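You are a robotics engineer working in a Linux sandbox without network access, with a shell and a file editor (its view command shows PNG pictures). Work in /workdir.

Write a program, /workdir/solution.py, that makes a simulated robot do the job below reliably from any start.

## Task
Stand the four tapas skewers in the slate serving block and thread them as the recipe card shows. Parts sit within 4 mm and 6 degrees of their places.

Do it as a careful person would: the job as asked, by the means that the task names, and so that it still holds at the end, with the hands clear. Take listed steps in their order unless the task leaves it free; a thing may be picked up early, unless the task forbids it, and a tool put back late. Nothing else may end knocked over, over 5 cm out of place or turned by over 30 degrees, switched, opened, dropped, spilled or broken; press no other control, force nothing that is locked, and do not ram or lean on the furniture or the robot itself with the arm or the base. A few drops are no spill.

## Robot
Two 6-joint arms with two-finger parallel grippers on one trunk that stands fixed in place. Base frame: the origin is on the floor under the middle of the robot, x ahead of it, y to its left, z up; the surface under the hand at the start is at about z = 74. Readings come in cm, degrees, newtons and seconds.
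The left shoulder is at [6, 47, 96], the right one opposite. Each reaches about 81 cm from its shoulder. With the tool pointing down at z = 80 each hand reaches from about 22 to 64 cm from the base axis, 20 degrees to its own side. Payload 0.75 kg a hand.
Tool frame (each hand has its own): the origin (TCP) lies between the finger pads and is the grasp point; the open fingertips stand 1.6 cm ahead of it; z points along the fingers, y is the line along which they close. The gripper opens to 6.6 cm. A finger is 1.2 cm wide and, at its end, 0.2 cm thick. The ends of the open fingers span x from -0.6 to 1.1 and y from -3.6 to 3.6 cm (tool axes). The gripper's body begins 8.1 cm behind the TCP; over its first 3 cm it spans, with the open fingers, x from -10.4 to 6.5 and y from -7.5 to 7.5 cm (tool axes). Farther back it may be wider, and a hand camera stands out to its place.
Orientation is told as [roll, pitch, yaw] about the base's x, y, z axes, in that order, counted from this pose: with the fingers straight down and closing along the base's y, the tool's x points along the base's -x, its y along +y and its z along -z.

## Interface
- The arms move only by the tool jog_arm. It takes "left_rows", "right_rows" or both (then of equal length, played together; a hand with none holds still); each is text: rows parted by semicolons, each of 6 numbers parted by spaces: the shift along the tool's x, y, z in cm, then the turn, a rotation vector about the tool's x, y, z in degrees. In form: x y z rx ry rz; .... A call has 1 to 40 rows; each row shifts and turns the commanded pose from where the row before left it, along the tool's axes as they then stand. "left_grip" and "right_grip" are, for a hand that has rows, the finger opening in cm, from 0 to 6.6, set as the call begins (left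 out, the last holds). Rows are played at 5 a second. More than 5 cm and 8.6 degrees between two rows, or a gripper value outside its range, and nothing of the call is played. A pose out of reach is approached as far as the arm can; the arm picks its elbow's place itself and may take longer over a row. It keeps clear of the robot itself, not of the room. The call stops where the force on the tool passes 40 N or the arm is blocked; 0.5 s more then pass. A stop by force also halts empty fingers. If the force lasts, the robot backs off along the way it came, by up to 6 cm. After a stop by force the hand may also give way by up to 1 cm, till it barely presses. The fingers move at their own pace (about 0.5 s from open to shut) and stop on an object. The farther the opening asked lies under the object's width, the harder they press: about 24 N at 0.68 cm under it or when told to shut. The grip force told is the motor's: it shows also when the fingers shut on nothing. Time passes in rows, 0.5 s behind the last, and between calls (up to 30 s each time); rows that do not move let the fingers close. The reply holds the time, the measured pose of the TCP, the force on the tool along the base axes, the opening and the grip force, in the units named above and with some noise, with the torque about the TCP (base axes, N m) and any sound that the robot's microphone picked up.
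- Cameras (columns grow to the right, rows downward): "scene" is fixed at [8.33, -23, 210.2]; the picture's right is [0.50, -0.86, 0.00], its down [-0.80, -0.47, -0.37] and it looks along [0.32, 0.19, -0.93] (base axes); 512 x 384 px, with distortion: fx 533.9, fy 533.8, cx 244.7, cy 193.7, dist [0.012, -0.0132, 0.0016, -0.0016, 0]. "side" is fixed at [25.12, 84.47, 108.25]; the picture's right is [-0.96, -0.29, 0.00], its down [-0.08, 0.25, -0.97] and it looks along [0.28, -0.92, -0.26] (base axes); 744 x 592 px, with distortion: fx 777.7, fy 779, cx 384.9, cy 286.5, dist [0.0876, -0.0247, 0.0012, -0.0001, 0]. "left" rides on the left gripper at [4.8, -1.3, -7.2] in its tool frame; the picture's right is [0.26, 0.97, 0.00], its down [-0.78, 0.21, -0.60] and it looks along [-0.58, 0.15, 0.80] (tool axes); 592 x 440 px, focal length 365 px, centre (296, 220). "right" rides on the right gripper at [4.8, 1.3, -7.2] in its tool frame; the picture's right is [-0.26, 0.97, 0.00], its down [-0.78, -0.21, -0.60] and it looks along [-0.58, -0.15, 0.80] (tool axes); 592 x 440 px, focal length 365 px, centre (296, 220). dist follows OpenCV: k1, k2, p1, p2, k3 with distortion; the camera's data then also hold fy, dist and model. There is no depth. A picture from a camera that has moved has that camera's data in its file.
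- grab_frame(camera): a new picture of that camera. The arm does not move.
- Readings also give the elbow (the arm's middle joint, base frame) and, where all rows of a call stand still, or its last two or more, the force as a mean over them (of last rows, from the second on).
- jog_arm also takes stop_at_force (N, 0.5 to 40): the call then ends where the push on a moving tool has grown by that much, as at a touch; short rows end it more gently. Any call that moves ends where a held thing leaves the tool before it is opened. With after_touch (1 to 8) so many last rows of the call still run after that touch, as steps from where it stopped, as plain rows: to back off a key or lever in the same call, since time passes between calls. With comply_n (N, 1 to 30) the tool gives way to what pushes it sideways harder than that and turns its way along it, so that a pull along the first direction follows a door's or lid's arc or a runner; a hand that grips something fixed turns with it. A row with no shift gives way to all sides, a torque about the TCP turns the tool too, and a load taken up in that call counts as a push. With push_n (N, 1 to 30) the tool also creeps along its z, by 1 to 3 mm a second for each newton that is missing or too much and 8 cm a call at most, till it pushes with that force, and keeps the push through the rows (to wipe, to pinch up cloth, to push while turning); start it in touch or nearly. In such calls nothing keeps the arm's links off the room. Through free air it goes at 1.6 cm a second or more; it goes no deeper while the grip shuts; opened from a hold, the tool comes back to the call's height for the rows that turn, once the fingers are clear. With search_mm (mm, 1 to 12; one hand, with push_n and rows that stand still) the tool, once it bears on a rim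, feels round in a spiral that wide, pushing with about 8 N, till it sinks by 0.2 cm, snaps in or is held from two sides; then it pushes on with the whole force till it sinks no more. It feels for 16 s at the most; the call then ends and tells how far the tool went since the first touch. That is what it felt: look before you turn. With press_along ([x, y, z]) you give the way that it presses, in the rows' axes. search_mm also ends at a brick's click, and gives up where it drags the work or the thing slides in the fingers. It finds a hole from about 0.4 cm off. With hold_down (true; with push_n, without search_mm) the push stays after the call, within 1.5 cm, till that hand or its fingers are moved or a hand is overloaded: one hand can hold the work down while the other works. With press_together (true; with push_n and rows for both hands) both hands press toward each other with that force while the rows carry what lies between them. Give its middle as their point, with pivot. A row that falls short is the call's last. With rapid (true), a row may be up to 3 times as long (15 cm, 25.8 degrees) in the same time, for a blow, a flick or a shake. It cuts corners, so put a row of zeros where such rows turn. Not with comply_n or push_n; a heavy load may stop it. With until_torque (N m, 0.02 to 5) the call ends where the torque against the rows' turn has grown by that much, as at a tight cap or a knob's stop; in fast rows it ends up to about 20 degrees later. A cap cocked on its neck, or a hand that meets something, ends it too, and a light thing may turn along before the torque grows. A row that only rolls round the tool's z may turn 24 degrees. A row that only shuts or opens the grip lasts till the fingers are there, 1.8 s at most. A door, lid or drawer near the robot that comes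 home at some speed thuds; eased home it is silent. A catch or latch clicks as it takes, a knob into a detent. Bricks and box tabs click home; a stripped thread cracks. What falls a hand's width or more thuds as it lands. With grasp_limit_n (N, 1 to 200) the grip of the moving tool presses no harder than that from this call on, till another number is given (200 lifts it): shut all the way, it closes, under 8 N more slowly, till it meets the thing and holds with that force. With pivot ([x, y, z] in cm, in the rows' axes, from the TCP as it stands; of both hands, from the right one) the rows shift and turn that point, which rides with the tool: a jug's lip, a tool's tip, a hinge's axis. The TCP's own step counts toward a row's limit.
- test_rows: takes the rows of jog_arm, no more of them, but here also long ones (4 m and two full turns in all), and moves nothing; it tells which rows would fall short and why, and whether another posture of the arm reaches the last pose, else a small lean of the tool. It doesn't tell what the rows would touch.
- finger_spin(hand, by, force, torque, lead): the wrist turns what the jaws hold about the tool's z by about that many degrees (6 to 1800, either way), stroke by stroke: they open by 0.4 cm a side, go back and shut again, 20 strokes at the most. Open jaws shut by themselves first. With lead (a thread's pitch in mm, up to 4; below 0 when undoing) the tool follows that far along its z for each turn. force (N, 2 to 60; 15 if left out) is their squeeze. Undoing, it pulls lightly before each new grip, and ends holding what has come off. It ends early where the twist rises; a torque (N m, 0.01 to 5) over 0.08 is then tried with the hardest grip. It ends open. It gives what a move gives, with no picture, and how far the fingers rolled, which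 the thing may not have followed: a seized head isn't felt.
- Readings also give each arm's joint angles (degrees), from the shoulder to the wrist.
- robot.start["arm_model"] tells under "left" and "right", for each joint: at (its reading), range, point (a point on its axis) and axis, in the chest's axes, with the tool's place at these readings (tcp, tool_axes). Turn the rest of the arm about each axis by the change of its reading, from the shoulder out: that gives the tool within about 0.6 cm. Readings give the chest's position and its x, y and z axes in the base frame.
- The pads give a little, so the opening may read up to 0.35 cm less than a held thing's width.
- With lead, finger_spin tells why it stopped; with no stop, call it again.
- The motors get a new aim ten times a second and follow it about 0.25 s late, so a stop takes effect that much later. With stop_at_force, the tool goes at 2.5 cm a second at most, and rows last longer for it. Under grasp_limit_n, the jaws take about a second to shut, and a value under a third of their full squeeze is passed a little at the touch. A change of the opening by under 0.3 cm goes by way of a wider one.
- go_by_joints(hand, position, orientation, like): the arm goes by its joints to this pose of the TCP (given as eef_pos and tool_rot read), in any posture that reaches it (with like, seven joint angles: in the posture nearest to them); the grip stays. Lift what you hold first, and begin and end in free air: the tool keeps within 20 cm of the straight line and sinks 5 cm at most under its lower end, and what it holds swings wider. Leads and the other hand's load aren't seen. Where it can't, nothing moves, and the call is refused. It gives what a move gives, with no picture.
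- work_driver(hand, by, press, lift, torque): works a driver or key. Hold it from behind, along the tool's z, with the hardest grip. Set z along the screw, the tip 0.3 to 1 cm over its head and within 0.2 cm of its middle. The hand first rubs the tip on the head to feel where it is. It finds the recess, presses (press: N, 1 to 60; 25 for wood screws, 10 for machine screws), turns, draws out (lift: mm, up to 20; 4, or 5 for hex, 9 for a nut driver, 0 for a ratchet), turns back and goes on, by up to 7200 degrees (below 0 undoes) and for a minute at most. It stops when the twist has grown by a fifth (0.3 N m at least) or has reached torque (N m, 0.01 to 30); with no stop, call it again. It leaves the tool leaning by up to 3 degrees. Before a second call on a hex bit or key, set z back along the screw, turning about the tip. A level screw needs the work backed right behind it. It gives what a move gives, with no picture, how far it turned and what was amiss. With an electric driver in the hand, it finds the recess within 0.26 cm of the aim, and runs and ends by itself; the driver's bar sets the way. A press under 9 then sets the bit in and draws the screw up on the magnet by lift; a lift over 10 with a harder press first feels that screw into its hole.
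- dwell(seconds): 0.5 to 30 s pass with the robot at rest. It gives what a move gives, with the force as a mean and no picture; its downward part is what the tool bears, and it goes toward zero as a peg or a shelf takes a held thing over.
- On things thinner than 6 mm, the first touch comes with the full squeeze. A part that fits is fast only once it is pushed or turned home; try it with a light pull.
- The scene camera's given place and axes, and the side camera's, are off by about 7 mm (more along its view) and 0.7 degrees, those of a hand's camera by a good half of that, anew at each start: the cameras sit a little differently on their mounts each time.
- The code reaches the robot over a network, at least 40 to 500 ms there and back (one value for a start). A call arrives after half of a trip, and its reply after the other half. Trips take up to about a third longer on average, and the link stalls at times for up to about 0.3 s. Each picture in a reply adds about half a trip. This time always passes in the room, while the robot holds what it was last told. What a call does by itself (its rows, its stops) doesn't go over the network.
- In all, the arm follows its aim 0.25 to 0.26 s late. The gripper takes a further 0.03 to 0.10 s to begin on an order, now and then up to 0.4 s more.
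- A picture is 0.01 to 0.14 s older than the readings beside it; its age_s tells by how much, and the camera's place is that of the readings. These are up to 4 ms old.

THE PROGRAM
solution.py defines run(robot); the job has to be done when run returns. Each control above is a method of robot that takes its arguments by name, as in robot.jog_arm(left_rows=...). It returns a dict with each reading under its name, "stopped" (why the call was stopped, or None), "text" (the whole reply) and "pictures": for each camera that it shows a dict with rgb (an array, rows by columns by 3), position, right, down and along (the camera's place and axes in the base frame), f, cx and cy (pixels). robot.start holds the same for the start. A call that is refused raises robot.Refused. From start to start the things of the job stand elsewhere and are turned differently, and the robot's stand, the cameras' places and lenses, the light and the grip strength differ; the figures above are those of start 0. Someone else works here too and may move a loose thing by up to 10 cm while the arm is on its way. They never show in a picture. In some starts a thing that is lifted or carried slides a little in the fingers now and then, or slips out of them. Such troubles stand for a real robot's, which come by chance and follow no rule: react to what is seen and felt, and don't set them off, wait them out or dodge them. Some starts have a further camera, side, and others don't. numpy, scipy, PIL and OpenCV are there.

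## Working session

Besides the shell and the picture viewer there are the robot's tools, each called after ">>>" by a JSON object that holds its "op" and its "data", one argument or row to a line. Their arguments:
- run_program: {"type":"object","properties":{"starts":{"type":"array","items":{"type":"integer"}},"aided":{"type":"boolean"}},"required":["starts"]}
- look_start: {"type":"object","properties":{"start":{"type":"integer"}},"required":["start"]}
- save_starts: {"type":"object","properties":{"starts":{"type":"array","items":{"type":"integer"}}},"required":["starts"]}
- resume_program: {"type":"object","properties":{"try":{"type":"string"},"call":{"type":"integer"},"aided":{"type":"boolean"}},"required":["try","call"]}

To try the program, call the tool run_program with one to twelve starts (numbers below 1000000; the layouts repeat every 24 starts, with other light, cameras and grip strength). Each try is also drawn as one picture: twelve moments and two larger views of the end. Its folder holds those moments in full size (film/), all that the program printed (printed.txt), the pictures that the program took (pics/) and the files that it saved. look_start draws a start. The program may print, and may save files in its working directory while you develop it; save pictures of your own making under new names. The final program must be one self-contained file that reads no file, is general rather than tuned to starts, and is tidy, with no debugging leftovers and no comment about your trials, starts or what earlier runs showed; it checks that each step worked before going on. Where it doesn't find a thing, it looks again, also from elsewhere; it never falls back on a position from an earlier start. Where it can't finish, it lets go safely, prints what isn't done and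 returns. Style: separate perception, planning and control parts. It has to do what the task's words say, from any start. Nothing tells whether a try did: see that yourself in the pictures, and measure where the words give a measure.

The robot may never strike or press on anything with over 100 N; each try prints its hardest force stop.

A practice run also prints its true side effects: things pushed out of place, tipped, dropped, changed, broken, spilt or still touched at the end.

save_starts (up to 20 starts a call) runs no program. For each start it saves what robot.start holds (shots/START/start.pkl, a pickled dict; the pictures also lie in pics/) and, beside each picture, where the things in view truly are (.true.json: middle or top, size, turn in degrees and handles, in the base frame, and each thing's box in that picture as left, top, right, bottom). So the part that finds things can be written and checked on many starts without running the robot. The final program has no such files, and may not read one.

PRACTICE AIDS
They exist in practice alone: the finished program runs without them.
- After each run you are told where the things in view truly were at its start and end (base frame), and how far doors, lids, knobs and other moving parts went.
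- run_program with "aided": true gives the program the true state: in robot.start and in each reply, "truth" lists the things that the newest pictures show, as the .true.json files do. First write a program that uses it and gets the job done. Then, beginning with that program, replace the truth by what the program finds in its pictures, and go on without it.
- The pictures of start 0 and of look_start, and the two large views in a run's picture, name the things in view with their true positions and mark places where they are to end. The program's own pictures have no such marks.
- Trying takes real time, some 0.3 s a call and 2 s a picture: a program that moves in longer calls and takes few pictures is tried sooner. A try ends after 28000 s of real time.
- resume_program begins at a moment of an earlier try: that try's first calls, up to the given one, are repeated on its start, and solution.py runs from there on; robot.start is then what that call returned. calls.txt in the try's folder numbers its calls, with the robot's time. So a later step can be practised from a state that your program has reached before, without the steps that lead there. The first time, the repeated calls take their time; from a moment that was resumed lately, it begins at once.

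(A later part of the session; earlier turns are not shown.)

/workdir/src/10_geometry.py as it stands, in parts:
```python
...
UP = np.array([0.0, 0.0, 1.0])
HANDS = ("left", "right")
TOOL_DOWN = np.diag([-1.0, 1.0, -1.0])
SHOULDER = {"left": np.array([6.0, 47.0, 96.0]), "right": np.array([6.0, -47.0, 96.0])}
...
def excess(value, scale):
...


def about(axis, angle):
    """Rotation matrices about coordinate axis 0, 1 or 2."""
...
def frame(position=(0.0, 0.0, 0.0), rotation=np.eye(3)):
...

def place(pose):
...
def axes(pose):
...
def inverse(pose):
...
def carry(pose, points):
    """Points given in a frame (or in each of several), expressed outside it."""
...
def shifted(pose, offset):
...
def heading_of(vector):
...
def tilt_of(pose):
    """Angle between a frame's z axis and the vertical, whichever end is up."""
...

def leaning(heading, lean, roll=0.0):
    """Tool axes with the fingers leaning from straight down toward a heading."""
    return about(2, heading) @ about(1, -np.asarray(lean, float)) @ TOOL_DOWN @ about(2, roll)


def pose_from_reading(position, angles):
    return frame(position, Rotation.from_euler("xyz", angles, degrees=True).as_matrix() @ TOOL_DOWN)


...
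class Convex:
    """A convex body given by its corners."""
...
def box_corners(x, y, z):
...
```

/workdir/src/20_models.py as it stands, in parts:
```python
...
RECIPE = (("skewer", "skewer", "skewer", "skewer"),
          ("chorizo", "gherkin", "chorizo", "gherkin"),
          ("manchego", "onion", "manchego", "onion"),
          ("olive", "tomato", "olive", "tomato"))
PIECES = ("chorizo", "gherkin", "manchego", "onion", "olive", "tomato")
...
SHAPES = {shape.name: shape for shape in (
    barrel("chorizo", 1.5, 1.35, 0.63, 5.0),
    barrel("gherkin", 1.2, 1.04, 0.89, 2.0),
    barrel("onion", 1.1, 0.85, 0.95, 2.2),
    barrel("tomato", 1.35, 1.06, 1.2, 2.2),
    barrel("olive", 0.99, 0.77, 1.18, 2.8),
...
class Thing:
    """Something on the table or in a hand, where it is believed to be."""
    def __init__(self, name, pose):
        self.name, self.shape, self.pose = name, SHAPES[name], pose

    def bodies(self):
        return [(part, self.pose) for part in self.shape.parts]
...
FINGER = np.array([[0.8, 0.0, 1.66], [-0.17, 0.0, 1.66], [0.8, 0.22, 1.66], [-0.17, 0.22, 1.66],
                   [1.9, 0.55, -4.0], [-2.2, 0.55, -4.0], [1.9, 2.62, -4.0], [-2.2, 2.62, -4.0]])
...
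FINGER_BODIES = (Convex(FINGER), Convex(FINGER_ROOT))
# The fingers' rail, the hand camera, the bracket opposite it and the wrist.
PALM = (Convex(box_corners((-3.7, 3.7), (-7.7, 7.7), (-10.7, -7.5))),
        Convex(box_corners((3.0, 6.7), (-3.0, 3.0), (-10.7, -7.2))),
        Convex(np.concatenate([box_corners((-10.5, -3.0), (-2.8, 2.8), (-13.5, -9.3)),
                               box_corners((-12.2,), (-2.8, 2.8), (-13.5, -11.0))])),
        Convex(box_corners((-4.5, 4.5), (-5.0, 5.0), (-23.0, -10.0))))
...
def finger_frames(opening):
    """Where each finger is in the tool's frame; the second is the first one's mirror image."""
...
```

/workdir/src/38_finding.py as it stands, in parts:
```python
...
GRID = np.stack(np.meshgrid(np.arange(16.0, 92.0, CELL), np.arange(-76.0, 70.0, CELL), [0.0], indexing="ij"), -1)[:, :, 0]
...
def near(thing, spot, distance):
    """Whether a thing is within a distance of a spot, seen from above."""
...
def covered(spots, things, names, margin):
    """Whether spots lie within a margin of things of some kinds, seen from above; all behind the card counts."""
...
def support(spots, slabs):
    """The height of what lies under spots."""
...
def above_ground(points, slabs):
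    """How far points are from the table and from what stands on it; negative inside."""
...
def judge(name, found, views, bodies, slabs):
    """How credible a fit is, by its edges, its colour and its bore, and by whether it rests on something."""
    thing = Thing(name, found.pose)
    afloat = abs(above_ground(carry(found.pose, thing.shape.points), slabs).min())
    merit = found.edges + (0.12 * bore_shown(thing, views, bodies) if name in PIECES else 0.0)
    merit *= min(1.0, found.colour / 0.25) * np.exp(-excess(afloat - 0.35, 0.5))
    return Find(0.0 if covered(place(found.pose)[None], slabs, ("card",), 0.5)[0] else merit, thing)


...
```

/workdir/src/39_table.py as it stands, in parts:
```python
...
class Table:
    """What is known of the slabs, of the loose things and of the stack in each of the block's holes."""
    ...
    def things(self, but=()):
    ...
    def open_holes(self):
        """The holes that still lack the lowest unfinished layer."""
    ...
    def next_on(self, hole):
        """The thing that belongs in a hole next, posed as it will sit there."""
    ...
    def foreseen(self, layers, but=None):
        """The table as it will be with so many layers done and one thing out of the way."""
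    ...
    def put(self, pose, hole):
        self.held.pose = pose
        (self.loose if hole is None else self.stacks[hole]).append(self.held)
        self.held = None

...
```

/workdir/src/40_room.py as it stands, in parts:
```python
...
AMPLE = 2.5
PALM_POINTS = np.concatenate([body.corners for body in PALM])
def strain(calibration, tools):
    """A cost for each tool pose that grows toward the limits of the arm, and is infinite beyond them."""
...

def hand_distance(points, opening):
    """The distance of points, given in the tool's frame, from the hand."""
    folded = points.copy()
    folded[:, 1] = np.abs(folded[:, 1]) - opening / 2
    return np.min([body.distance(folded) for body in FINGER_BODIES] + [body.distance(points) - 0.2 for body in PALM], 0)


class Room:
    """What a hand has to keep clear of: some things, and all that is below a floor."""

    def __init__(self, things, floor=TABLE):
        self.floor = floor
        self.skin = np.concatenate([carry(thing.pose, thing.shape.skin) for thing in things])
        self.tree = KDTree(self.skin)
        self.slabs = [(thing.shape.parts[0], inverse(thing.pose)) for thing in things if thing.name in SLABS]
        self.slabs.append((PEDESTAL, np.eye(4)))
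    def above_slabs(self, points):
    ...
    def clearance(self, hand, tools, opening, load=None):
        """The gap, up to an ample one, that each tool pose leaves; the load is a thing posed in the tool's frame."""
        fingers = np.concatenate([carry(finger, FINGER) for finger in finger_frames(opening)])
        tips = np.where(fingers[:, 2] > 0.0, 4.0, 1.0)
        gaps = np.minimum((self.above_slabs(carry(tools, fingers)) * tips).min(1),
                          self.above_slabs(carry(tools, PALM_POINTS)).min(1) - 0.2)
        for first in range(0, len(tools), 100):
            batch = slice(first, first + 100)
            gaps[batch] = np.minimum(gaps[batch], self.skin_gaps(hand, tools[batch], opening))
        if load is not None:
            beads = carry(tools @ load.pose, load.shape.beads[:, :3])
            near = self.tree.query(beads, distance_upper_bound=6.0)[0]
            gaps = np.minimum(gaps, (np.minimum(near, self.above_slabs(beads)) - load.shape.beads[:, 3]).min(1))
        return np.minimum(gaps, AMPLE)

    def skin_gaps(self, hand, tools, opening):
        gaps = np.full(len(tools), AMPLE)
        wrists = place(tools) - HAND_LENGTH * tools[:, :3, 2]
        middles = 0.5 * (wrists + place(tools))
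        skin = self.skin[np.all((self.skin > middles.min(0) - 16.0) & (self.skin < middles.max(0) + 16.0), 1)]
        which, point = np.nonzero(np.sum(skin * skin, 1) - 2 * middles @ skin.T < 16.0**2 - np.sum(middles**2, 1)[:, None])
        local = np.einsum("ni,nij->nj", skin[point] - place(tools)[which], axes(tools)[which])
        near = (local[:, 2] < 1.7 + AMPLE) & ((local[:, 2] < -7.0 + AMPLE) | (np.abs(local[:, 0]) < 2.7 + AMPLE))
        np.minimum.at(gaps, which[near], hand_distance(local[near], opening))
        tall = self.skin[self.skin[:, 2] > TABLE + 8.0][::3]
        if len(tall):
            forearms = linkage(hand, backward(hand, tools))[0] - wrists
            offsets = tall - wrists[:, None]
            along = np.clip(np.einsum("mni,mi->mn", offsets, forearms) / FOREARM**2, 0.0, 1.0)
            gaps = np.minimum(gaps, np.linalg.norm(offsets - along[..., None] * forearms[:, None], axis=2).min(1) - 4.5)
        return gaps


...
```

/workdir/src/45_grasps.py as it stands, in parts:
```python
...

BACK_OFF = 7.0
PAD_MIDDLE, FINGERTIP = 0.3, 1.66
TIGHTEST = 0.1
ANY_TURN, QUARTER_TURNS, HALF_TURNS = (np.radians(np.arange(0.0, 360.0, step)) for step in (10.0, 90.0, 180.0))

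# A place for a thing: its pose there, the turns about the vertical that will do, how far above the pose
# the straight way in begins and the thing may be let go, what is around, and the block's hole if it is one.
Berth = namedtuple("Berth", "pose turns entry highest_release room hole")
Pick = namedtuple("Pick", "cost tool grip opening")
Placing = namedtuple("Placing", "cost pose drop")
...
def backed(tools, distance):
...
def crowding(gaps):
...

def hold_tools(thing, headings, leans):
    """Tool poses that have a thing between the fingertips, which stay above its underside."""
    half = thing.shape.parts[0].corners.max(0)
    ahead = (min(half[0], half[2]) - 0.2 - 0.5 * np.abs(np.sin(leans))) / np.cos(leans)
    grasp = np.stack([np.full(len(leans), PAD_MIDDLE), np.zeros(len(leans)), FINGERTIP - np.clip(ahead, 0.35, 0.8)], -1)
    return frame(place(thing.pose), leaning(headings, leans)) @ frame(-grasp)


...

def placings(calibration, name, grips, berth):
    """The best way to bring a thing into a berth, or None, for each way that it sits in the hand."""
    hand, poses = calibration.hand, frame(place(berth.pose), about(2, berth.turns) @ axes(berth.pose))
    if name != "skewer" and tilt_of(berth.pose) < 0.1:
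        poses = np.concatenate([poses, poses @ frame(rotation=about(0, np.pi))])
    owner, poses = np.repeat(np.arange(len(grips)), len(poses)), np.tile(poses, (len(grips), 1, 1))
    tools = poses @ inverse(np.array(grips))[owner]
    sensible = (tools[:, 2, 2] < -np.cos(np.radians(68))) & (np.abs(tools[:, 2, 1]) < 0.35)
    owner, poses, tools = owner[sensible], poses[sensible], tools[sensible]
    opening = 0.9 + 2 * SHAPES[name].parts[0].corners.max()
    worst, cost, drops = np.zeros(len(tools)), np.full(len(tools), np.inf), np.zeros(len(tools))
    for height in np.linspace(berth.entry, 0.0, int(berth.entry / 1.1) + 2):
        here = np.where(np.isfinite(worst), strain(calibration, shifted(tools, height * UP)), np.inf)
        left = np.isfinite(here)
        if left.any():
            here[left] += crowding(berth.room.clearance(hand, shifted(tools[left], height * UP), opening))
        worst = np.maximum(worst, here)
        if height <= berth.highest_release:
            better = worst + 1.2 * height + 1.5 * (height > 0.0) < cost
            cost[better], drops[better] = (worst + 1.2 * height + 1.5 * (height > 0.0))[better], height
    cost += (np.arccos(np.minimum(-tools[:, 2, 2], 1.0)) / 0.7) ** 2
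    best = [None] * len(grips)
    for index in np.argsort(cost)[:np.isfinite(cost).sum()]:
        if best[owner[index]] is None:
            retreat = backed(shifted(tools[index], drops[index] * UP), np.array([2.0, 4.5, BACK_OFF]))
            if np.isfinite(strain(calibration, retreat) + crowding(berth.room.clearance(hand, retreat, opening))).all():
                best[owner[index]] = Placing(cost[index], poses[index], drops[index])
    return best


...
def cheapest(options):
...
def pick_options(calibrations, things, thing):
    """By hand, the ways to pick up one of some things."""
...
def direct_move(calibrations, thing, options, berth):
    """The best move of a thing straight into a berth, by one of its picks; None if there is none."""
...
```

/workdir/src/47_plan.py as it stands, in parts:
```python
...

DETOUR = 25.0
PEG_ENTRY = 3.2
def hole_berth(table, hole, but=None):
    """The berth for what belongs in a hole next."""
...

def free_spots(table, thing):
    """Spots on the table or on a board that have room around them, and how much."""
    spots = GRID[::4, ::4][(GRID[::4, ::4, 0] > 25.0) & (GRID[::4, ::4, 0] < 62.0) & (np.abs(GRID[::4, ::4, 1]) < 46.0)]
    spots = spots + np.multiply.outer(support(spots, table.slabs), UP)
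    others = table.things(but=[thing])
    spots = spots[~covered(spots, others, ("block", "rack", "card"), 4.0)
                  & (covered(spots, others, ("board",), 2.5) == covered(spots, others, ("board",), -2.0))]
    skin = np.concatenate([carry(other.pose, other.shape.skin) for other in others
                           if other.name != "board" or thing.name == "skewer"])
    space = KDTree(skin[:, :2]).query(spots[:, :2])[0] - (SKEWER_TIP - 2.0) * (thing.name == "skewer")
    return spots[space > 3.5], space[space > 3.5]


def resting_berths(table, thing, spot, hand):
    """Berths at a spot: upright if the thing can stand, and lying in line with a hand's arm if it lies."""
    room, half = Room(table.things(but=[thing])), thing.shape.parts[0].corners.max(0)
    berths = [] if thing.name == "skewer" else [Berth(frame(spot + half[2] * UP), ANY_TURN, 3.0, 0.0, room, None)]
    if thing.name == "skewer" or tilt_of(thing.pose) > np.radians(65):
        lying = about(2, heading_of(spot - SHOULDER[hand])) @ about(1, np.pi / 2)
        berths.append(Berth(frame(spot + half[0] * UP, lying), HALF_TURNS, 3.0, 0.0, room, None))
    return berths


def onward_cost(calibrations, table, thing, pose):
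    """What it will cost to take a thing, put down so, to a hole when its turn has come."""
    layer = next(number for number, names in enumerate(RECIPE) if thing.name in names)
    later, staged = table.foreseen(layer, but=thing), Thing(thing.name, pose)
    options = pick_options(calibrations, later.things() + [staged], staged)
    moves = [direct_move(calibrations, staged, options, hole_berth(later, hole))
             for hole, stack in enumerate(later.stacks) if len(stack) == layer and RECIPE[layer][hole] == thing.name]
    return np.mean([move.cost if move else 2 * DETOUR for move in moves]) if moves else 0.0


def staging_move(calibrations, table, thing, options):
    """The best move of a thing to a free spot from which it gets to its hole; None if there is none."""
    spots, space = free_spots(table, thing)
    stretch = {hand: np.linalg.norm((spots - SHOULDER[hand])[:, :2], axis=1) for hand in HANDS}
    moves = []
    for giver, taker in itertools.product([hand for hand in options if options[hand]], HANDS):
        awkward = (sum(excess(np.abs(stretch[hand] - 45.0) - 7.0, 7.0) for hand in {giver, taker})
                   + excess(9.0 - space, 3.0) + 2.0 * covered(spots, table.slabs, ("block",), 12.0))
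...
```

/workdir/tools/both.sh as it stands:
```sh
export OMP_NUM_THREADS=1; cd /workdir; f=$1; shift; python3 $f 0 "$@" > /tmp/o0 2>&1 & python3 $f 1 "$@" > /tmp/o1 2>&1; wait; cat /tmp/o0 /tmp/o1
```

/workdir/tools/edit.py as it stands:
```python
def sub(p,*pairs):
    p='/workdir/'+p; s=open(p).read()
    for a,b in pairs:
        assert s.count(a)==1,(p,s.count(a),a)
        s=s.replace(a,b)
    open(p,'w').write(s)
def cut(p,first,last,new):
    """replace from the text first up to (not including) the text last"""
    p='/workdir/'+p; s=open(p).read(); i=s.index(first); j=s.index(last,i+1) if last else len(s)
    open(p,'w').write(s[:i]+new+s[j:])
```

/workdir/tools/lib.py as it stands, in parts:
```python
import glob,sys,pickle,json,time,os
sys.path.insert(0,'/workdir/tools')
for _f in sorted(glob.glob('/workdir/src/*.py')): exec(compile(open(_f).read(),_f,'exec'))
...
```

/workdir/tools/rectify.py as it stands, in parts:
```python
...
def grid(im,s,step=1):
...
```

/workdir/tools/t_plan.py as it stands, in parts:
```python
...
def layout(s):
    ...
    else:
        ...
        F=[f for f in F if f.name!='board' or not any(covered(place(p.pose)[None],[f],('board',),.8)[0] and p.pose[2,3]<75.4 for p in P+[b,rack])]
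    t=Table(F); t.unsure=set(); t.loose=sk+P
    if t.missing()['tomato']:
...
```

View /workdir/view/a.png

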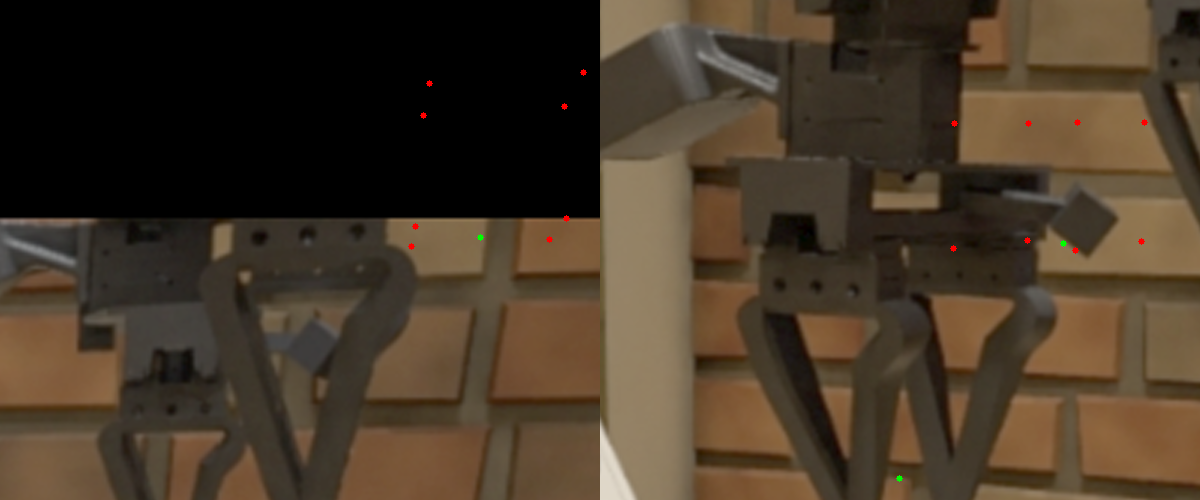

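```bash
cd /workdir && cat > /tmp/e.py <<'EOF'
import sys; sys.path.insert(0,'/workdir/tools')
from edit import *
sub('src/20_models.py',('''PALM = (Convex(box_corners((-3.7, 3.7), (-7.7, 7.7), (-10.7, -7.5))),
        Convex(box_corners((3.0, 6.7), (-3.0, 3.0), (-10.7, -7.2))),''',
'''PALM = (Convex(box_corners((-3.0, 3.0), (-7.6, 7.6), (-10.7, -7.8))),
        Convex([(x, y, z) for x, z in ((3.0, -8.5), (5.4, -6.8), (6.5, -8.1), (5.2, -9.2)) for y in (-2.4, 2.4)]),'''))
cut('src/45_grasps.py','def hold_tools(','def placings(','''def hold_tools(thing, headings, leans, deepest):
    """Tool poses that have a thing between the fingertips, which stay above its underside."""
    half = thing.shape.parts[0].corners.max(0)
    beneath = min(half[0], half[2]) - 0.25 - 0.5 * np.abs(np.sin(leans))
    ahead = np.minimum(np.maximum(beneath / np.cos(leans), 0.35), deepest)
    grasp = np.stack([np.full(len(leans), PAD_MIDDLE), np.zeros(len(leans)), FINGERTIP - ahead], -1)
    tools = frame(place(thing.pose), leaning(headings, leans)) @ frame(-grasp)
    return shifted(tools, np.multiply.outer(np.maximum(ahead * np.cos(leans) - beneath, 0.0), UP))


def picks_in_style(calibration, room, thing, style):
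    """The best way to pick a thing up for each way that it can sit in the hand."""
    leans, own = np.radians(np.arange(-55.0, 55.1, style.step)), np.radians(np.arange(0.0, 360.0, 2 * style.step))
    askew, lying = np.zeros(len(own)), tilt_of(thing.pose) > np.radians(15)
    if thing.name == "manchego" or lying:
        askew = np.radians(np.arange(-30.0, 30.1, 1.5 * style.step))
        own = np.repeat(heading_of(thing.pose[:3, 2 if lying else 0]) + QUARTER_TURNS, len(askew))
        askew = np.tile(askew, 4)
    askew, own, leans = np.tile(askew, len(leans)), np.tile(own, len(leans)), np.repeat(leans, len(own))
    tools = hold_tools(thing, own + askew, leans, style.depth)
    grips = inverse(hold_tools(thing, own, leans, style.depth)) @ thing.pose
    half = thing.shape.parts[0].corners.max(0)
    opening = style.spare + 2 * (half.max() if lying else half[0])
    openings = opening + 2.0 * np.abs(np.sin(askew))
    cost = (style.cost + strain(calibration, tools) + (leans / 0.7) ** 2 + (askew / 0.2) ** 2
            + 0.2 * strain(calibration, backed(tools, BACK_OFF)) + 0.2 * strain(calibration, shifted(tools, 2.0 * UP)))
    if thing.name == "skewer":
        cost[np.abs(grips[:, 1, 2]) > 0.3] = np.inf
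    worst = np.zeros(len(cost))
    for distance in (0.0, 1.0, 2.5, 4.5, BACK_OFF):
        left = np.isfinite(cost + worst)
        if left.any():
            worst[left] = np.maximum(worst[left], crowding(room.clearance(
                calibration.hand, backed(tools[left], distance), openings[left])))
    cost, best = cost + worst, {}
    for index in np.argsort(cost)[:np.isfinite(cost).sum()]:
        best.setdefault(tuple(np.round(grips[index, :3, 2] * 15.0) + 0.0), index)
    return [Pick(cost[index], tools[index], grips[index], openings[index]) for index in best.values()]


def picks(calibration, room, thing):
    """Ways to pick a thing up, in the first style that has any."""
    for style in PICK_STYLES:
        found = picks_in_style(calibration, room, thing, style)
        if found:
            return found
    return []


''')
sub('src/45_grasps.py',('TIGHTEST = 0.1\n','TIGHTEST = 0.05\n'),
('Pick = namedtuple','''# How to pick: how much wider than the thing the fingers open, how far past its middle they reach,
# and the step in degrees between the poses that are tried.
Style = namedtuple("Style", "cost spare depth step")
PICK_STYLES = (Style(0.0, 1.6, 0.8, 5.0), Style(2.0, 0.8, 0.4, 2.0), Style(5.0, 0.6, 0.15, 1.25))
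Pick = namedtuple'''),
("opening = 0.9 + 2 * SHAPES[name].parts[0].corners.max()","opening = RELEASE + 2 * SHAPES[name].parts[0].corners[:, 0].max()"),
("BACK_OFF = 7.0","BACK_OFF, RELEASE = 7.0, 0.9"))
cut('src/40_room.py','def hand_distance(','class Room','''def hand_distance(points, openings):
    """The distance of points, given in the tool's frame, from the hand."""
    folded = points.copy()
    folded[:, 1] = np.abs(folded[:, 1]) - openings / 2
    return np.min([body.distance(folded) for body in FINGER_BODIES] + [body.distance(points) - 0.1 for body in PALM], 0)


''')
sub('src/40_room.py',
('''        fingers = np.concatenate([carry(finger, FINGER) for finger in finger_frames(opening)])
        tips = np.where(fingers[:, 2] > 0.0, 4.0, 1.0)
        gaps = np.minimum((self.above_slabs(carry(tools, fingers)) * tips).min(1),
                          self.above_slabs(carry(tools, PALM_POINTS)).min(1) - 0.2)''',
'''        openings = np.broadcast_to(opening, len(tools))
        finger = FINGER + np.multiply.outer(openings / 2, [0.0, 1.0, 0.0])[:, None]
        fingers = np.concatenate([finger, finger * [1.0, -1.0, 1.0]], 1)
        tips = np.where(fingers[..., 2] > 0.0, 4.0, 1.0)
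        gaps = np.minimum((self.above_slabs(carry(tools, fingers)) * tips).min(1),
                          self.above_slabs(carry(tools, PALM_POINTS)).min(1) - 0.1)'''),
('self.skin_gaps(hand, tools[batch], opening)','self.skin_gaps(hand, tools[batch], openings[batch])'),
('def skin_gaps(self, hand, tools, opening)','def skin_gaps(self, hand, tools, openings)'),
('hand_distance(local[near], opening)','hand_distance(local[near], openings[which[near]])'),
('-7.0 + AMPLE','-6.8 + AMPLE'))
sub('src/38_finding.py',('''    afloat = abs(above_ground(carry(found.pose, thing.shape.points), slabs).min())
''','''    afloat = above_ground(carry(found.pose, thing.shape.points), slabs).min()
'''),
('''excess(afloat - 0.35, 0.5))
''','''excess(abs(afloat) - 0.35, 0.5))
    thing.pose = shifted(thing.pose, -afloat * UP)
'''))
cut('src/47_plan.py','def free_spots(',None,'''def free_spots(table, thing):
    """Spots on the table or on a board that have room around them, and how much."""
    spots = GRID[::4, ::4].reshape(-1, 3)
    spots = spots[(spots[:, 0] > 25.0) & (spots[:, 0] < 62.0) & (np.abs(spots[:, 1]) < 46.0)]
    spots = spots + np.multiply.outer(support(spots, table.slabs), UP)
    others = table.things(but=[thing])
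    spots = spots[~covered(spots, others, ("block", "rack", "card"), 4.0)
                  & (covered(spots, others, ("board",), 2.5) == covered(spots, others, ("board",), -2.0))]
    skin = np.concatenate([carry(other.pose, other.shape.skin) for other in others if other.name != "board"])
    space = KDTree(skin[:, :2]).query(spots[:, :2])[0]
    return spots[space > 3.5], space[space > 3.5]


def resting_berths(table, thing, spot):
    """Berths at a spot: upright if the thing can stand, and lying in various directions if it cannot or lies."""
    room, half = Room(table.things(but=[thing])), thing.shape.parts[0].corners.max(0)
    berths = [] if thing.name == "skewer" else [Berth(frame(spot + half[2] * UP), ANY_TURN, 3.0, 0.0, room, None)]
    if thing.name == "skewer" or tilt_of(thing.pose) > np.radians(65):
        for heading in np.radians(np.arange(0.0, 360.0, 45.0)):
            pose = frame(spot + half[0] * UP, about(2, heading) @ about(1, np.pi / 2))
            beads = carry(pose, thing.shape.beads[:, :3])
            if room.tree.query(beads)[0].min() > 2.5 and np.all(support(beads, table.slabs) == spot[2]):
                berths.append(Berth(pose, np.zeros(1), 3.0, 0.0, room, None))
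    return berths


def layer_of(thing):
    return next(number for number, names in enumerate(RECIPE) if thing.name in names)


def onward_cost(calibrations, table, thing, pose, holes):
    """What it will cost to take a thing, put down so, to one of some holes when its turn has come."""
    later, staged = table.foreseen(layer_of(thing), but=thing), Thing(thing.name, pose)
    options = pick_options(calibrations, later.things() + [staged], staged)
    moves = [direct_move(calibrations, staged, options, hole_berth(later, hole)) for hole in holes]
    return np.mean([move.cost if move else HOPELESS for move in moves]) if moves else 0.0


def holes_for(table, thing):
    layer = layer_of(thing)
    return [hole for hole, stack in enumerate(table.stacks) if len(stack) <= layer and RECIPE[layer][hole] == thing.name]


def staging_move(calibrations, table, thing, options, holes):
    """The best move of a thing to a free spot from which it gets to some holes; None if there is none."""
    spots, space = free_spots(table, thing)
    stretch = {hand: np.linalg.norm((spots - SHOULDER[hand])[:, :2], axis=1) for hand in HANDS}
    pairs = itertools.product([hand for hand in options if options[hand]], HANDS) if len(spots) else ()
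    awkward = {(giver, taker): sum(excess(np.abs(stretch[hand] - 45.0) - 7.0, 7.0) for hand in {giver, taker})
               + excess(9.0 - space, 3.0) + 2.0 * covered(spots, table.slabs, ("block",), 12.0) for giver, taker in pairs}
    best = None
    for _ in range(5):
        for (giver, _), drawback in awkward.items():
            spot = spots[drawback.argmin()]
            drawback[np.linalg.norm(spots - spot, axis=1) < 7.0] += 100.0
            for berth in resting_berths(table, thing, spot):
                move = direct_move(calibrations, thing, {giver: options[giver]}, berth)
                if move and (best is None or move.cost + DETOUR < best.cost):
                    onward = onward_cost(calibrations, table, thing, move.way.pose, holes)
                    best = cheapest([best, move._replace(cost=move.cost + DETOUR + onward)])
        if best and best.cost < HOPELESS / 3:
            break
    return best


def rescuing_move(calibrations, table):
    """A move that puts aside a piece which the skewers would fence in."""
    for piece in table.loose:
        if piece.name in PIECES and near(piece, place(table.block.pose), 30.0):
            fenced = table.foreseen(layer_of(piece) + 1, but=piece).things() + [piece]
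            later = cheapest(sum(pick_options(calibrations, fenced, piece).values(), []))
            if later is None or later.cost > 8.0:
                options = pick_options(calibrations, table.things(), piece)
                now = cheapest(sum(options.values(), []))
                if now and (later is None or now.cost < later.cost - 4.0):
                    return staging_move(calibrations, table, piece, options, holes_for(table, piece))
    return None


def clearing_move(calibrations, table, thing):
    """A move that puts aside a piece which lies in the way of a thing."""
    for other in table.loose:
        if other.name in PIECES and other is not thing and near(other, place(thing.pose), 6.0):
            if any(pick_options(calibrations, table.things(but=[other]), thing).values()):
                return staging_move(calibrations, table, other, pick_options(calibrations, table.things(), other),
                                    holes_for(table, other))
    return None


def shared_cost(moves, things, holes):
    """The least that it costs to share out things among holes."""
    return min(sum(min(moves[pair].cost, 20.0) if moves.get(pair) else 20.0 for pair in zip(order, holes))
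               for order in itertools.permutations(things + [None] * (len(holes) - len(things)), len(holes)))


def next_move(calibrations, table, holding=None):
    """The move to make next, or None; holding gives the pick that a hand has already made, by hand.

    The hole that is farthest from the hand that serves it comes first, since full holes bar the way.
    """
    wanted = {hole: table.next_on(hole).name for hole in table.open_holes()}
    rescue = rescuing_move(calibrations, table) if "skewer" in wanted.values() and not holding else None
    if rescue:
        return rescue
    options = {table.held: holding} if holding else {thing: pick_options(calibrations, table.things(), thing)
                                                     for thing in table.loose if thing.name in wanted.values()}
    moves = {(thing, hole): direct_move(calibrations, thing, options[thing], hole_berth(table, hole, thing))
             for thing in options for hole in wanted if wanted[hole] == thing.name}
    direct = {hole: min((move for (_, to), move in moves.items() if move and to == hole), default=None,
                        key=lambda move: move.cost + shared_cost(moves, [other for other in options if other is not move.thing],
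                                                                 [other for other in wanted if other != hole]))
              for hole in wanted}

    def remoteness(hole):
        hands = [direct[hole].hand] if direct[hole] else HANDS
        return min(np.linalg.norm(place(table.next_on(hole).pose) - SHOULDER[hand]) for hand in hands)

    for hole in sorted(wanted, key=remoteness, reverse=True):
        move = direct[hole]
        if move is None or move.cost > 2 * DETOUR:
            move = cheapest([move] + [staging_move(calibrations, table, thing, options[thing], [hole])
                                      for thing in options if thing.name == wanted[hole]])
        if move and move.cost < HOPELESS:
            return move
    if holding:
        return staging_move(calibrations, table, table.held, holding, holes_for(table, table.held))
    return cheapest(clearing_move(calibrations, table, thing) for thing in options)
''')
sub('src/47_plan.py',('DETOUR = 25.0','DETOUR, HOPELESS = 6.0, 80.0'))
sub('src/45_grasps.py',('ANY_TURN, QUARTER_TURNS, HALF_TURNS = (np.radians(np.arange(0.0, 360.0, step)) for step in (10.0, 90.0, 180.0))','ANY_TURN, QUARTER_TURNS = np.radians(np.arange(0.0, 360.0, 10.0)), np.radians(np.arange(0.0, 360.0, 90.0))'))
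sub('tools/t_plan.py',("    t=Table(F);","    for p in P: p.pose=shifted(p.pose,-np.clip(above_ground(carry(p.pose,p.shape.points),F).min(),-.4,.4)*UP)\n    t=Table(F);"))
EOF
python3 /tmp/e.py; time bash tools/both.sh tools/t_plan.py
```

```text
0: skR1(11) skR2(7) skR3 skL0(9) ghR1(8) chR2 ghR3 chL0 onR3 maL2(12)d3 onL1 maL0 toR1 toR3 olL2 olL0 t8
2: skR0 skL3(7) skL2 skL1 ghR1(11) ghR_(24) ghL3(14)d4 chL2 chL0 onR1(9) onR_(19) onL3(11)d3 maL2(10) maL0 toR1(10) toR_(16) toL3(7) olL2 olL0 t11
4: skR1(7) skR2 skR3 skL0 chL2 ghR3 ghL1 chL0 onR1 maL2 onR3 maL0 toR1 olL2 toR3 olL0 t10
6: skR3 skR2 skR1 skR0 ghR3 chL2 chL0 ghR1 onR3 maL2 maL0 onR1 toL3 olL2 olL0 toR1 t15
8: skR0 skR1 skR2 skR3 chL0 ghR1 chR2 ghR3 maL0 onR1 maL_(17) maR2 onR3 olL2 olL0 toR1 toR3 t13
10: skR0 skR1 skR2 skR3 chL0 ghR1 chR2 ghR3 maL0 onR1 maL_(19) maR2 onR3 olL0 toR1 olL2 toR3 t11
12: skR1 skR2 skR3 STUCK [0] [('skewer', array([ 59., -17.]))] t4
14: skR0 skR1 skR2 skR3 chL0 ghR1 chR2 ghR3 maL0 onR1 maR2 onR3 olL2(8) olL0 toR1 toR3 t14
16: skR0 skR1 skR2 skR3 chR0 ghR1 chR2 ghR3 maL_(8) maR0 onR1 maL_(18) maR2 onR3 olL0 toR1 olR2 toR3 t20
18: skR3 skR2 skR1 skR0 chL2(7) chL0 ghR3 ghR1 maL0 onR3 maR2 onR1 olL0 toR3 olR2 toR1 t13
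20: skR0 skR1 skR2 skR3 chL0 ghR1 chL2 ghR3 maL0 onR1 maL2 onR3 olR0 toR1 olL2 toR3 t11
22: skR3 skR2 skR1 skR0 ghR3 chL2 ghL1 chL0 onR1 onL3 maL2 maL0 toR3 toR1 olL2 olL0 t14
1: skR0(8) skR1 skR2 skR3 chR0(15)d4 chL2(10) ghR1 ghR3 onR1 maL_(10) maR2 onR3 STUCK [0] [('manchego', array([59., 13.]))] t24
3: skR0 skR1 skR2 skR3 ghR1 ghR3 chL2 chL0 onR3 maL2 onL1 maL0 toR1 toR3 olL2 olL0 t13
5: maR_(22) skR0(9) skR1 skR2 skR3 ghR1 chL2 ghR3 chL0 maR2 onR3 onL1 maL0 toR1 olL2 toR3 olL0 t12
7: skR0 skR1 skR2 skR3 ghR1 chL0 chR2 ghR3 maL2 onR1 maL0 onR3 olL2 toR1 olL0 toR3 t10
9: skR3(11) skR2 skR1 skR0 ghL3 ghR1 chR0 chL2 onR3 onR1 maR0 maL2 toR3 toR1 olL2 olL0 t14
11: skR0 skR1 skR2 skR3 chL_(8) chL0 ghR1 chR2 ghR3 maL0 onR1 maR2 onR3 olL0 toR1 olR2 toR3 t16
13: onL_(13) skR0(7) skR1 skR2 skR3 ghR1 chL2 chL0 ghR3 onR1 maL2 maL0 onR3 toR1 olL2 olL0 toR3 t14
15: skL2(14) STUCK [0, 1, 3] [('skewer', array([ 58., -11.])), ('skewer', array([ 62., -10.])), ('skewer', array([ 66., -10.]))] t3
17: skR3 skR2 skR1 skR0 ghR3 ghR1 chL2 chL0 onR3 onR1 maL2 maL0 toR3 toR1 olL2 olL0 t17
19: skR1 skR2 skR3 skL0 chL2 ghL1 ghR3 chL0 onR1 maL2 maL0 STUCK [3] [('onion', array([60.,  3.]))] t14
21: skR3 skR2 skR1 skR0 ghR3 chL2 ghR1 chL0 onR3 maL2 onR1 maL0 toR3 olL2 toR1 olL0 t12
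23: skR1 skR2 skR3 skL0(10) chL2 ghR3 ghL1 chL0 onR1 maL2 onR3 maL0 toR1(11) olL2 toR3 olL0 t12
real	2m45.841s
user	5m10.831s
sys	0m2.462s
```

```bash
cd /workdir && cat > /tmp/e.py <<'EOF'
import sys; sys.path.insert(0,'/workdir/tools')
from edit import *
sub('src/45_grasps.py',('frame(place(berth.pose), about(2, berth.turns) @ axes(berth.pose))','berth.pose @ frame(rotation=about(2, berth.turns))'),
('if name != "skewer" and tilt_of(berth.pose) < 0.1:','if name != "skewer":'),('the turns about the vertical that will do','the turns about its own axis that will do'))
sub('src/47_plan.py',('Berth(pose, np.zeros(1), 3.0','Berth(pose, QUARTER_TURNS if thing.name == "manchego" else ANY_TURN, 3.0'))
EOF
python3 /tmp/e.py; cat > /tmp/v.py <<'EOF'
import sys; sys.path.insert(0,'/workdir/tools')
from t_plan import *
cal,t=layout(1); L=t.foreseen(2); be=hole_berth(L,0); print(place(be.pose),be.entry,be.highest_release)
th=Thing('manchego',frame((40,0,75))); le=np.radians(np.arange(25,56,2.5)); G=inverse(hold_tools(th,0*le,le,.8))@th.pose
for hgt in (0,2,4,be.highest_release,be.entry):
  T=shifted(be.pose@frame(rotation=about(2,np.pi))@inverse(G),hgt*UP)
  print('h %.1f'%hgt,'strain',strain(cal['right'],T).round(0),'gap',be.room.clearance('right',T,2.9).round(1))
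print([w and (round(w.cost),round(w.drop,1)) for w in placings(cal['right'],'manchego',list(G),be)])
cal,t=layout(19); p=min(t.loose,key=lambda x:np.linalg.norm(place(x.pose)[:2]-(60,3)))
print([min([q.cost for q in picks_in_style(cal['left'],Room(t.things()),p,s)]+[99]) for s in PICK_STYLES], rescuing_move(cal,t))
EOF
OMP_NUM_THREADS=1 python3 /tmp/v.py | cut -c1-400;  bash tools/both.sh tools/t_plan.py 12 15
```

```text
[67.12 -5.04 81.66] 8.140000000000011 5.140000000000012
h 0.0 strain [inf inf inf inf inf inf inf inf  4.  2.  1.  1.  2.] gap [ 0.9  0.8  0.7  0.6  0.5  0.5  0.4  0.4  0.  -0.5 -1.1 -1.7 -2.2]
h 2.0 strain [inf inf inf inf inf inf inf inf  3.  1.  1.  1.  1.] gap [ 1.3  1.3  1.3  1.3  1.3  1.3  1.2  1.2  1.1  0.9  0.4 -0.1 -0.6]
h 4.0 strain [inf inf inf inf inf inf inf inf  2.  1.  1.  1.  1.] gap [1.3 1.3 1.3 1.3 1.4 1.4 1.3 1.  1.  0.9 0.9 0.8 0.7]
h 5.1 strain [inf inf inf inf inf inf inf inf inf  1.  1.  1.  1.] gap [1.4 1.4 1.4 1.4 1.3 1.3 1.3 1.4 1.4 0.9 0.9 0.8 0.8]
h 8.1 strain [inf inf inf inf inf inf inf inf inf  2.  1.  1.  1.] gap [1.5 1.4 1.4 1.3 1.3 1.3 1.3 1.3 1.3 1.3 1.4 1.4 1.5]
[None, None, None, None, None, None, None, None, None, None, None, None, None]
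[99, 99, 99] None
12: skR1 skR_(19) skL0 skR2 skR3 ghR1(9) chL0 chL2 ghR3 onR1 maL0 maL2 onR3 olL0 olL2 toL1 toR3 t11
15: skR_(23) skL3(9) skR_(20) skL2 skR_(20) skL1 skR_(20) skL0(7) ghR3(16)d3 ghR_(10) chL2(7) ghL1 chL0 onR3(14) onR1(10) maL2 maL0 toR_(19) toL_(19) toR_(19) toL_(19) toR_(19) toL_(19) toR_(19) toL_(19) toR_(19) toL_(19) toR_(19) toL_(19) toR_(19) t45
```

```bash
cd /workdir && cat > /tmp/e.py <<'EOF'
import sys; sys.path.insert(0,'/workdir/tools')
from edit import *
cut('src/45_grasps.py','        if best[owner[index]] is None:','    return best\n','''        best[owner[index]] = best[owner[index]] or Placing(cost[index], poses[index], drops[index])
''')
sub('src/20_models.py',('        self.name, self.shape, self.pose = name, SHAPES[name], pose\n','        self.name, self.shape, self.pose = name, SHAPES[name], pose\n        self.put_aside = False\n'))
sub('src/39_table.py',('        self.held.pose = pose\n','        self.held.pose, self.held.put_aside = pose, hole is None\n'))
sub('src/47_plan.py',('''    for hole in sorted(wanted, key=remoteness, reverse=True):
        move = direct[hole]
''','''    holes = sorted(wanted, key=remoteness, reverse=True)
    for hole in holes:
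        move = cheapest(moves.get((thing, hole)) for thing in options if thing.put_aside)
        if move and move.cost < 3 * DETOUR:
            return move
    for hole in holes:
        move = direct[hole]
'''))
EOF
python3 /tmp/e.py; cat > /tmp/v.py <<'EOF'
import sys; sys.path.insert(0,'/workdir/tools')
from t_plan import *
cal,t=layout(19); p=min(t.loose,key=lambda x:np.linalg.norm(place(x.pose)[:2]-(60,3))); room=Room([t.block]); print(place(p.pose),carry(inverse(t.block.pose),place(p.pose)[None]))
H,L=[x.ravel() for x in np.meshgrid(np.radians(np.arange(-90,90,2.)),np.radians(np.arange(20,56,1.)))]
for h in HANDS:
 for roll in (0,-10,10,-20,20,-30,30,-45,45):
  T=frame(place(p.pose),leaning(H,L,np.radians(roll)))@frame((-.3,0,-1.66+.15)); ok=np.isfinite(strain(cal[h],T))
  if ok.any():
    g=room.clearance(h,T[ok],2.8); k=g.argmax(); print(h,roll,'gap %.2f'%g[k],np.degrees([H[ok][k],L[ok][k]]),'tilt %.0f'%np.degrees(np.arcsin(T[ok][k][2,1])))
EOF
OMP_NUM_THREADS=1 python3 /tmp/v.py
```

```text
[59.95  2.52 74.95] [[0.48 7.95 0.95]]
left 0 gap 0.08 [-36.  31.] tilt 0
left -10 gap 0.46 [-18.  34.] tilt -6
left 10 gap -0.15 [-42.  31.] tilt 5
left -20 gap 0.65 [-36.  31.] tilt -10
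left 20 gap -0.33 [-36.  31.] tilt 10
left -30 gap 0.72 [-48.  31.] tilt -15
left 30 gap -0.41 [-64.  35.] tilt 17
left -45 gap 0.20 [-48.  31.] tilt -21
left 45 gap -0.42 [-68.  37.] tilt 25
right 0 gap -0.45 [38. 46.] tilt 0
right -10 gap -0.55 [40. 45.] tilt -7
right 10 gap -0.52 [40. 45.] tilt 7
right -20 gap -0.64 [40. 45.] tilt -14
right 20 gap -0.64 [40. 45.] tilt 14
right -30 gap -0.95 [40. 45.] tilt -21
right 30 gap -0.65 [42. 45.] tilt 21
right -45 gap -1.25 [58. 51.] tilt -33
right 45 gap -0.99 [52. 47.] tilt 31
```

```bash
cd /workdir && cat > /tmp/e.py <<'EOF'
import sys; sys.path.insert(0,'/workdir/tools')
from edit import *
cut('src/10_geometry.py','def leaning(','def pose_from_reading','''def leaning(heading, lean, bank):
    """Tool axes with the fingers leaning from straight down toward a heading, and banked to one side."""
    return about(2, heading) @ about(0, bank) @ about(1, -lean) @ TOOL_DOWN


''')
cut('src/45_grasps.py','def hold_tools(','    cost = (style.cost','''def hold_tools(thing, headings, leans, banks, deepest):
    """Tool poses that have a thing between the fingertips, which stay above its underside."""
    half = thing.shape.parts[0].corners.max(0)
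    beneath = min(half[0], half[2]) - 0.25 - 0.5 * np.abs(np.sin(leans)) - (half[0] + 0.4) * np.abs(np.sin(banks))
    ahead = np.minimum(np.maximum(beneath / np.cos(leans), 0.35), deepest)
    grasp = np.stack([np.full(len(leans), PAD_MIDDLE), np.zeros(len(leans)), FINGERTIP - ahead], -1)
    tools = frame(place(thing.pose), leaning(headings, leans, banks)) @ frame(-grasp)
    return shifted(tools, np.multiply.outer(np.maximum(ahead * np.cos(leans) - beneath, 0.0), UP))


def picks_in_style(calibration, room, thing, style):
    """The best way to pick a thing up for each way that it can sit in the hand."""
    lying = tilt_of(thing.pose) > np.radians(15)
    square, askew = np.radians(np.arange(0.0, 360.0, 2 * style.step)), [0.0]
    if thing.name == "manchego" or lying:
        square = heading_of(thing.pose[:3, 2 if lying else 0]) + QUARTER_TURNS
        askew = np.radians(np.arange(-30.0, 30.1, 1.5 * style.step))
    square, askew, leans, banks = (grid.ravel() for grid in np.meshgrid(
        square, askew, np.radians(np.arange(-55.0, 55.1, style.step)), np.radians(style.banks)))
    tools = hold_tools(thing, square + askew, leans, banks, style.depth)
    grips = inverse(hold_tools(thing, square, leans, 0.0 * banks, style.depth)) @ thing.pose
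    half = thing.shape.parts[0].corners.max(0)
    openings = style.spare + 2 * (half.max() if lying else half[0]) + 2.0 * np.abs(np.sin(askew))
    if thing.name == "manchego":
        openings += 2.0 * np.abs(np.sin(banks))
''')
sub('src/45_grasps.py',('(askew / 0.2) ** 2','(askew / 0.2) ** 2 + (banks / 0.2) ** 2'),
('''# and the step in degrees between the poses that are tried.
Style = namedtuple("Style", "cost spare depth step")
PICK_STYLES = (Style(0.0, 1.6, 0.8, 5.0), Style(2.0, 0.8, 0.4, 2.0), Style(5.0, 0.6, 0.15, 1.25))''',
'''# the step between the poses that are tried and how far the hand banks, both in degrees.
Style = namedtuple("Style", "cost spare depth step banks")
PICK_STYLES = (Style(0.0, 1.6, 0.8, 5.0, (0.0,)),
               Style(2.0, 0.8, 0.4, 2.5, (-8.0, 0.0, 8.0)),
               Style(5.0, 0.6, 0.15, 1.25, (-15.0, -8.0, 0.0, 8.0, 15.0)))'''),
('''    for style in PICK_STYLES:
        found = picks_in_style(calibration, room, thing, style)
        if found:
            return found
    return []
''','''    found = []
    for style in PICK_STYLES:
        if not any(pick.cost < style.cost + 3.0 for pick in found):
            found += picks_in_style(calibration, room, thing, style)
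    return found
'''),('"""Ways to pick a thing up, in the first style that has any."""','"""Ways to pick a thing up; the more cramped styles are tried where the others give no good way."""'))
EOF
python3 /tmp/e.py; time bash tools/both.sh tools/t_plan.py 1 19 15 2 5 23 16 12
```

```text
1: skR0(8) skR1 skR2 skR3 chR0(13)d3 chL2(10) ghR1 ghR3 maL_(20) maR0(12)d2 onR1 maL_(10) maR2 onR3 olL2(10) olL_(16) olR0(9) toR1 toR3 t19
15: skL3(19) skR_(20) skL2 skR_(20) skL1 skR_(20) skL0(7) ghR3(15)d3 ghR1(12) chL2(7) chL0 onR3(14) onR1(10) maL2 maL0 toR_(9) toL1 toR_(16) toL3(9) olL2 olL0 t38
5: maR_(21) skR0(9) skR1 skR2 skR3 ghR1 chL2 ghR3 chL0 maR2 onR3 onL1 maL0 toR1 olL2 toR3 olL0 t19
16: skR0 skR1 skR2 skR3 chR0 ghR1 chR2 ghR3 maL_(8) maR0 onR1 maL_(18) maR2 onR3 olL0 toR1 olR2 toR3 t30
19: onL_(16) skR1 skR2 skR3 skL0 chL2 ghL1 ghR3 chL0 onL1 maL2 onR3 maL0 olL2 toL1 toR3 olL0 t17
2: skR0 skL3(7) skL2 skL1 ghR1(11) ghR_(21) ghL3(10) chL2 chL0 onR1(9) onR_(15) onL3(7) maL2(9) maL0 toR1(10) toR_(15) toL3 olL2 olL0 t12
23: skR1 skR2 skR3 skL0(10) chL2 ghR3 ghL1 chL0 onR1 maL2 onR3 maL0 toR1(10) olL2 toR3 olL0 t21
12: skR1 skR_(19) skL0 skR2 skR3 ghR1(9)d2 chL0 chL2 ghR3 onR1 maL0 maL2 onR3 olL0 olL2 toL1 toR3 t16
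real	1m46.821s
user	2m47.415s
sys	0m4.962s
```

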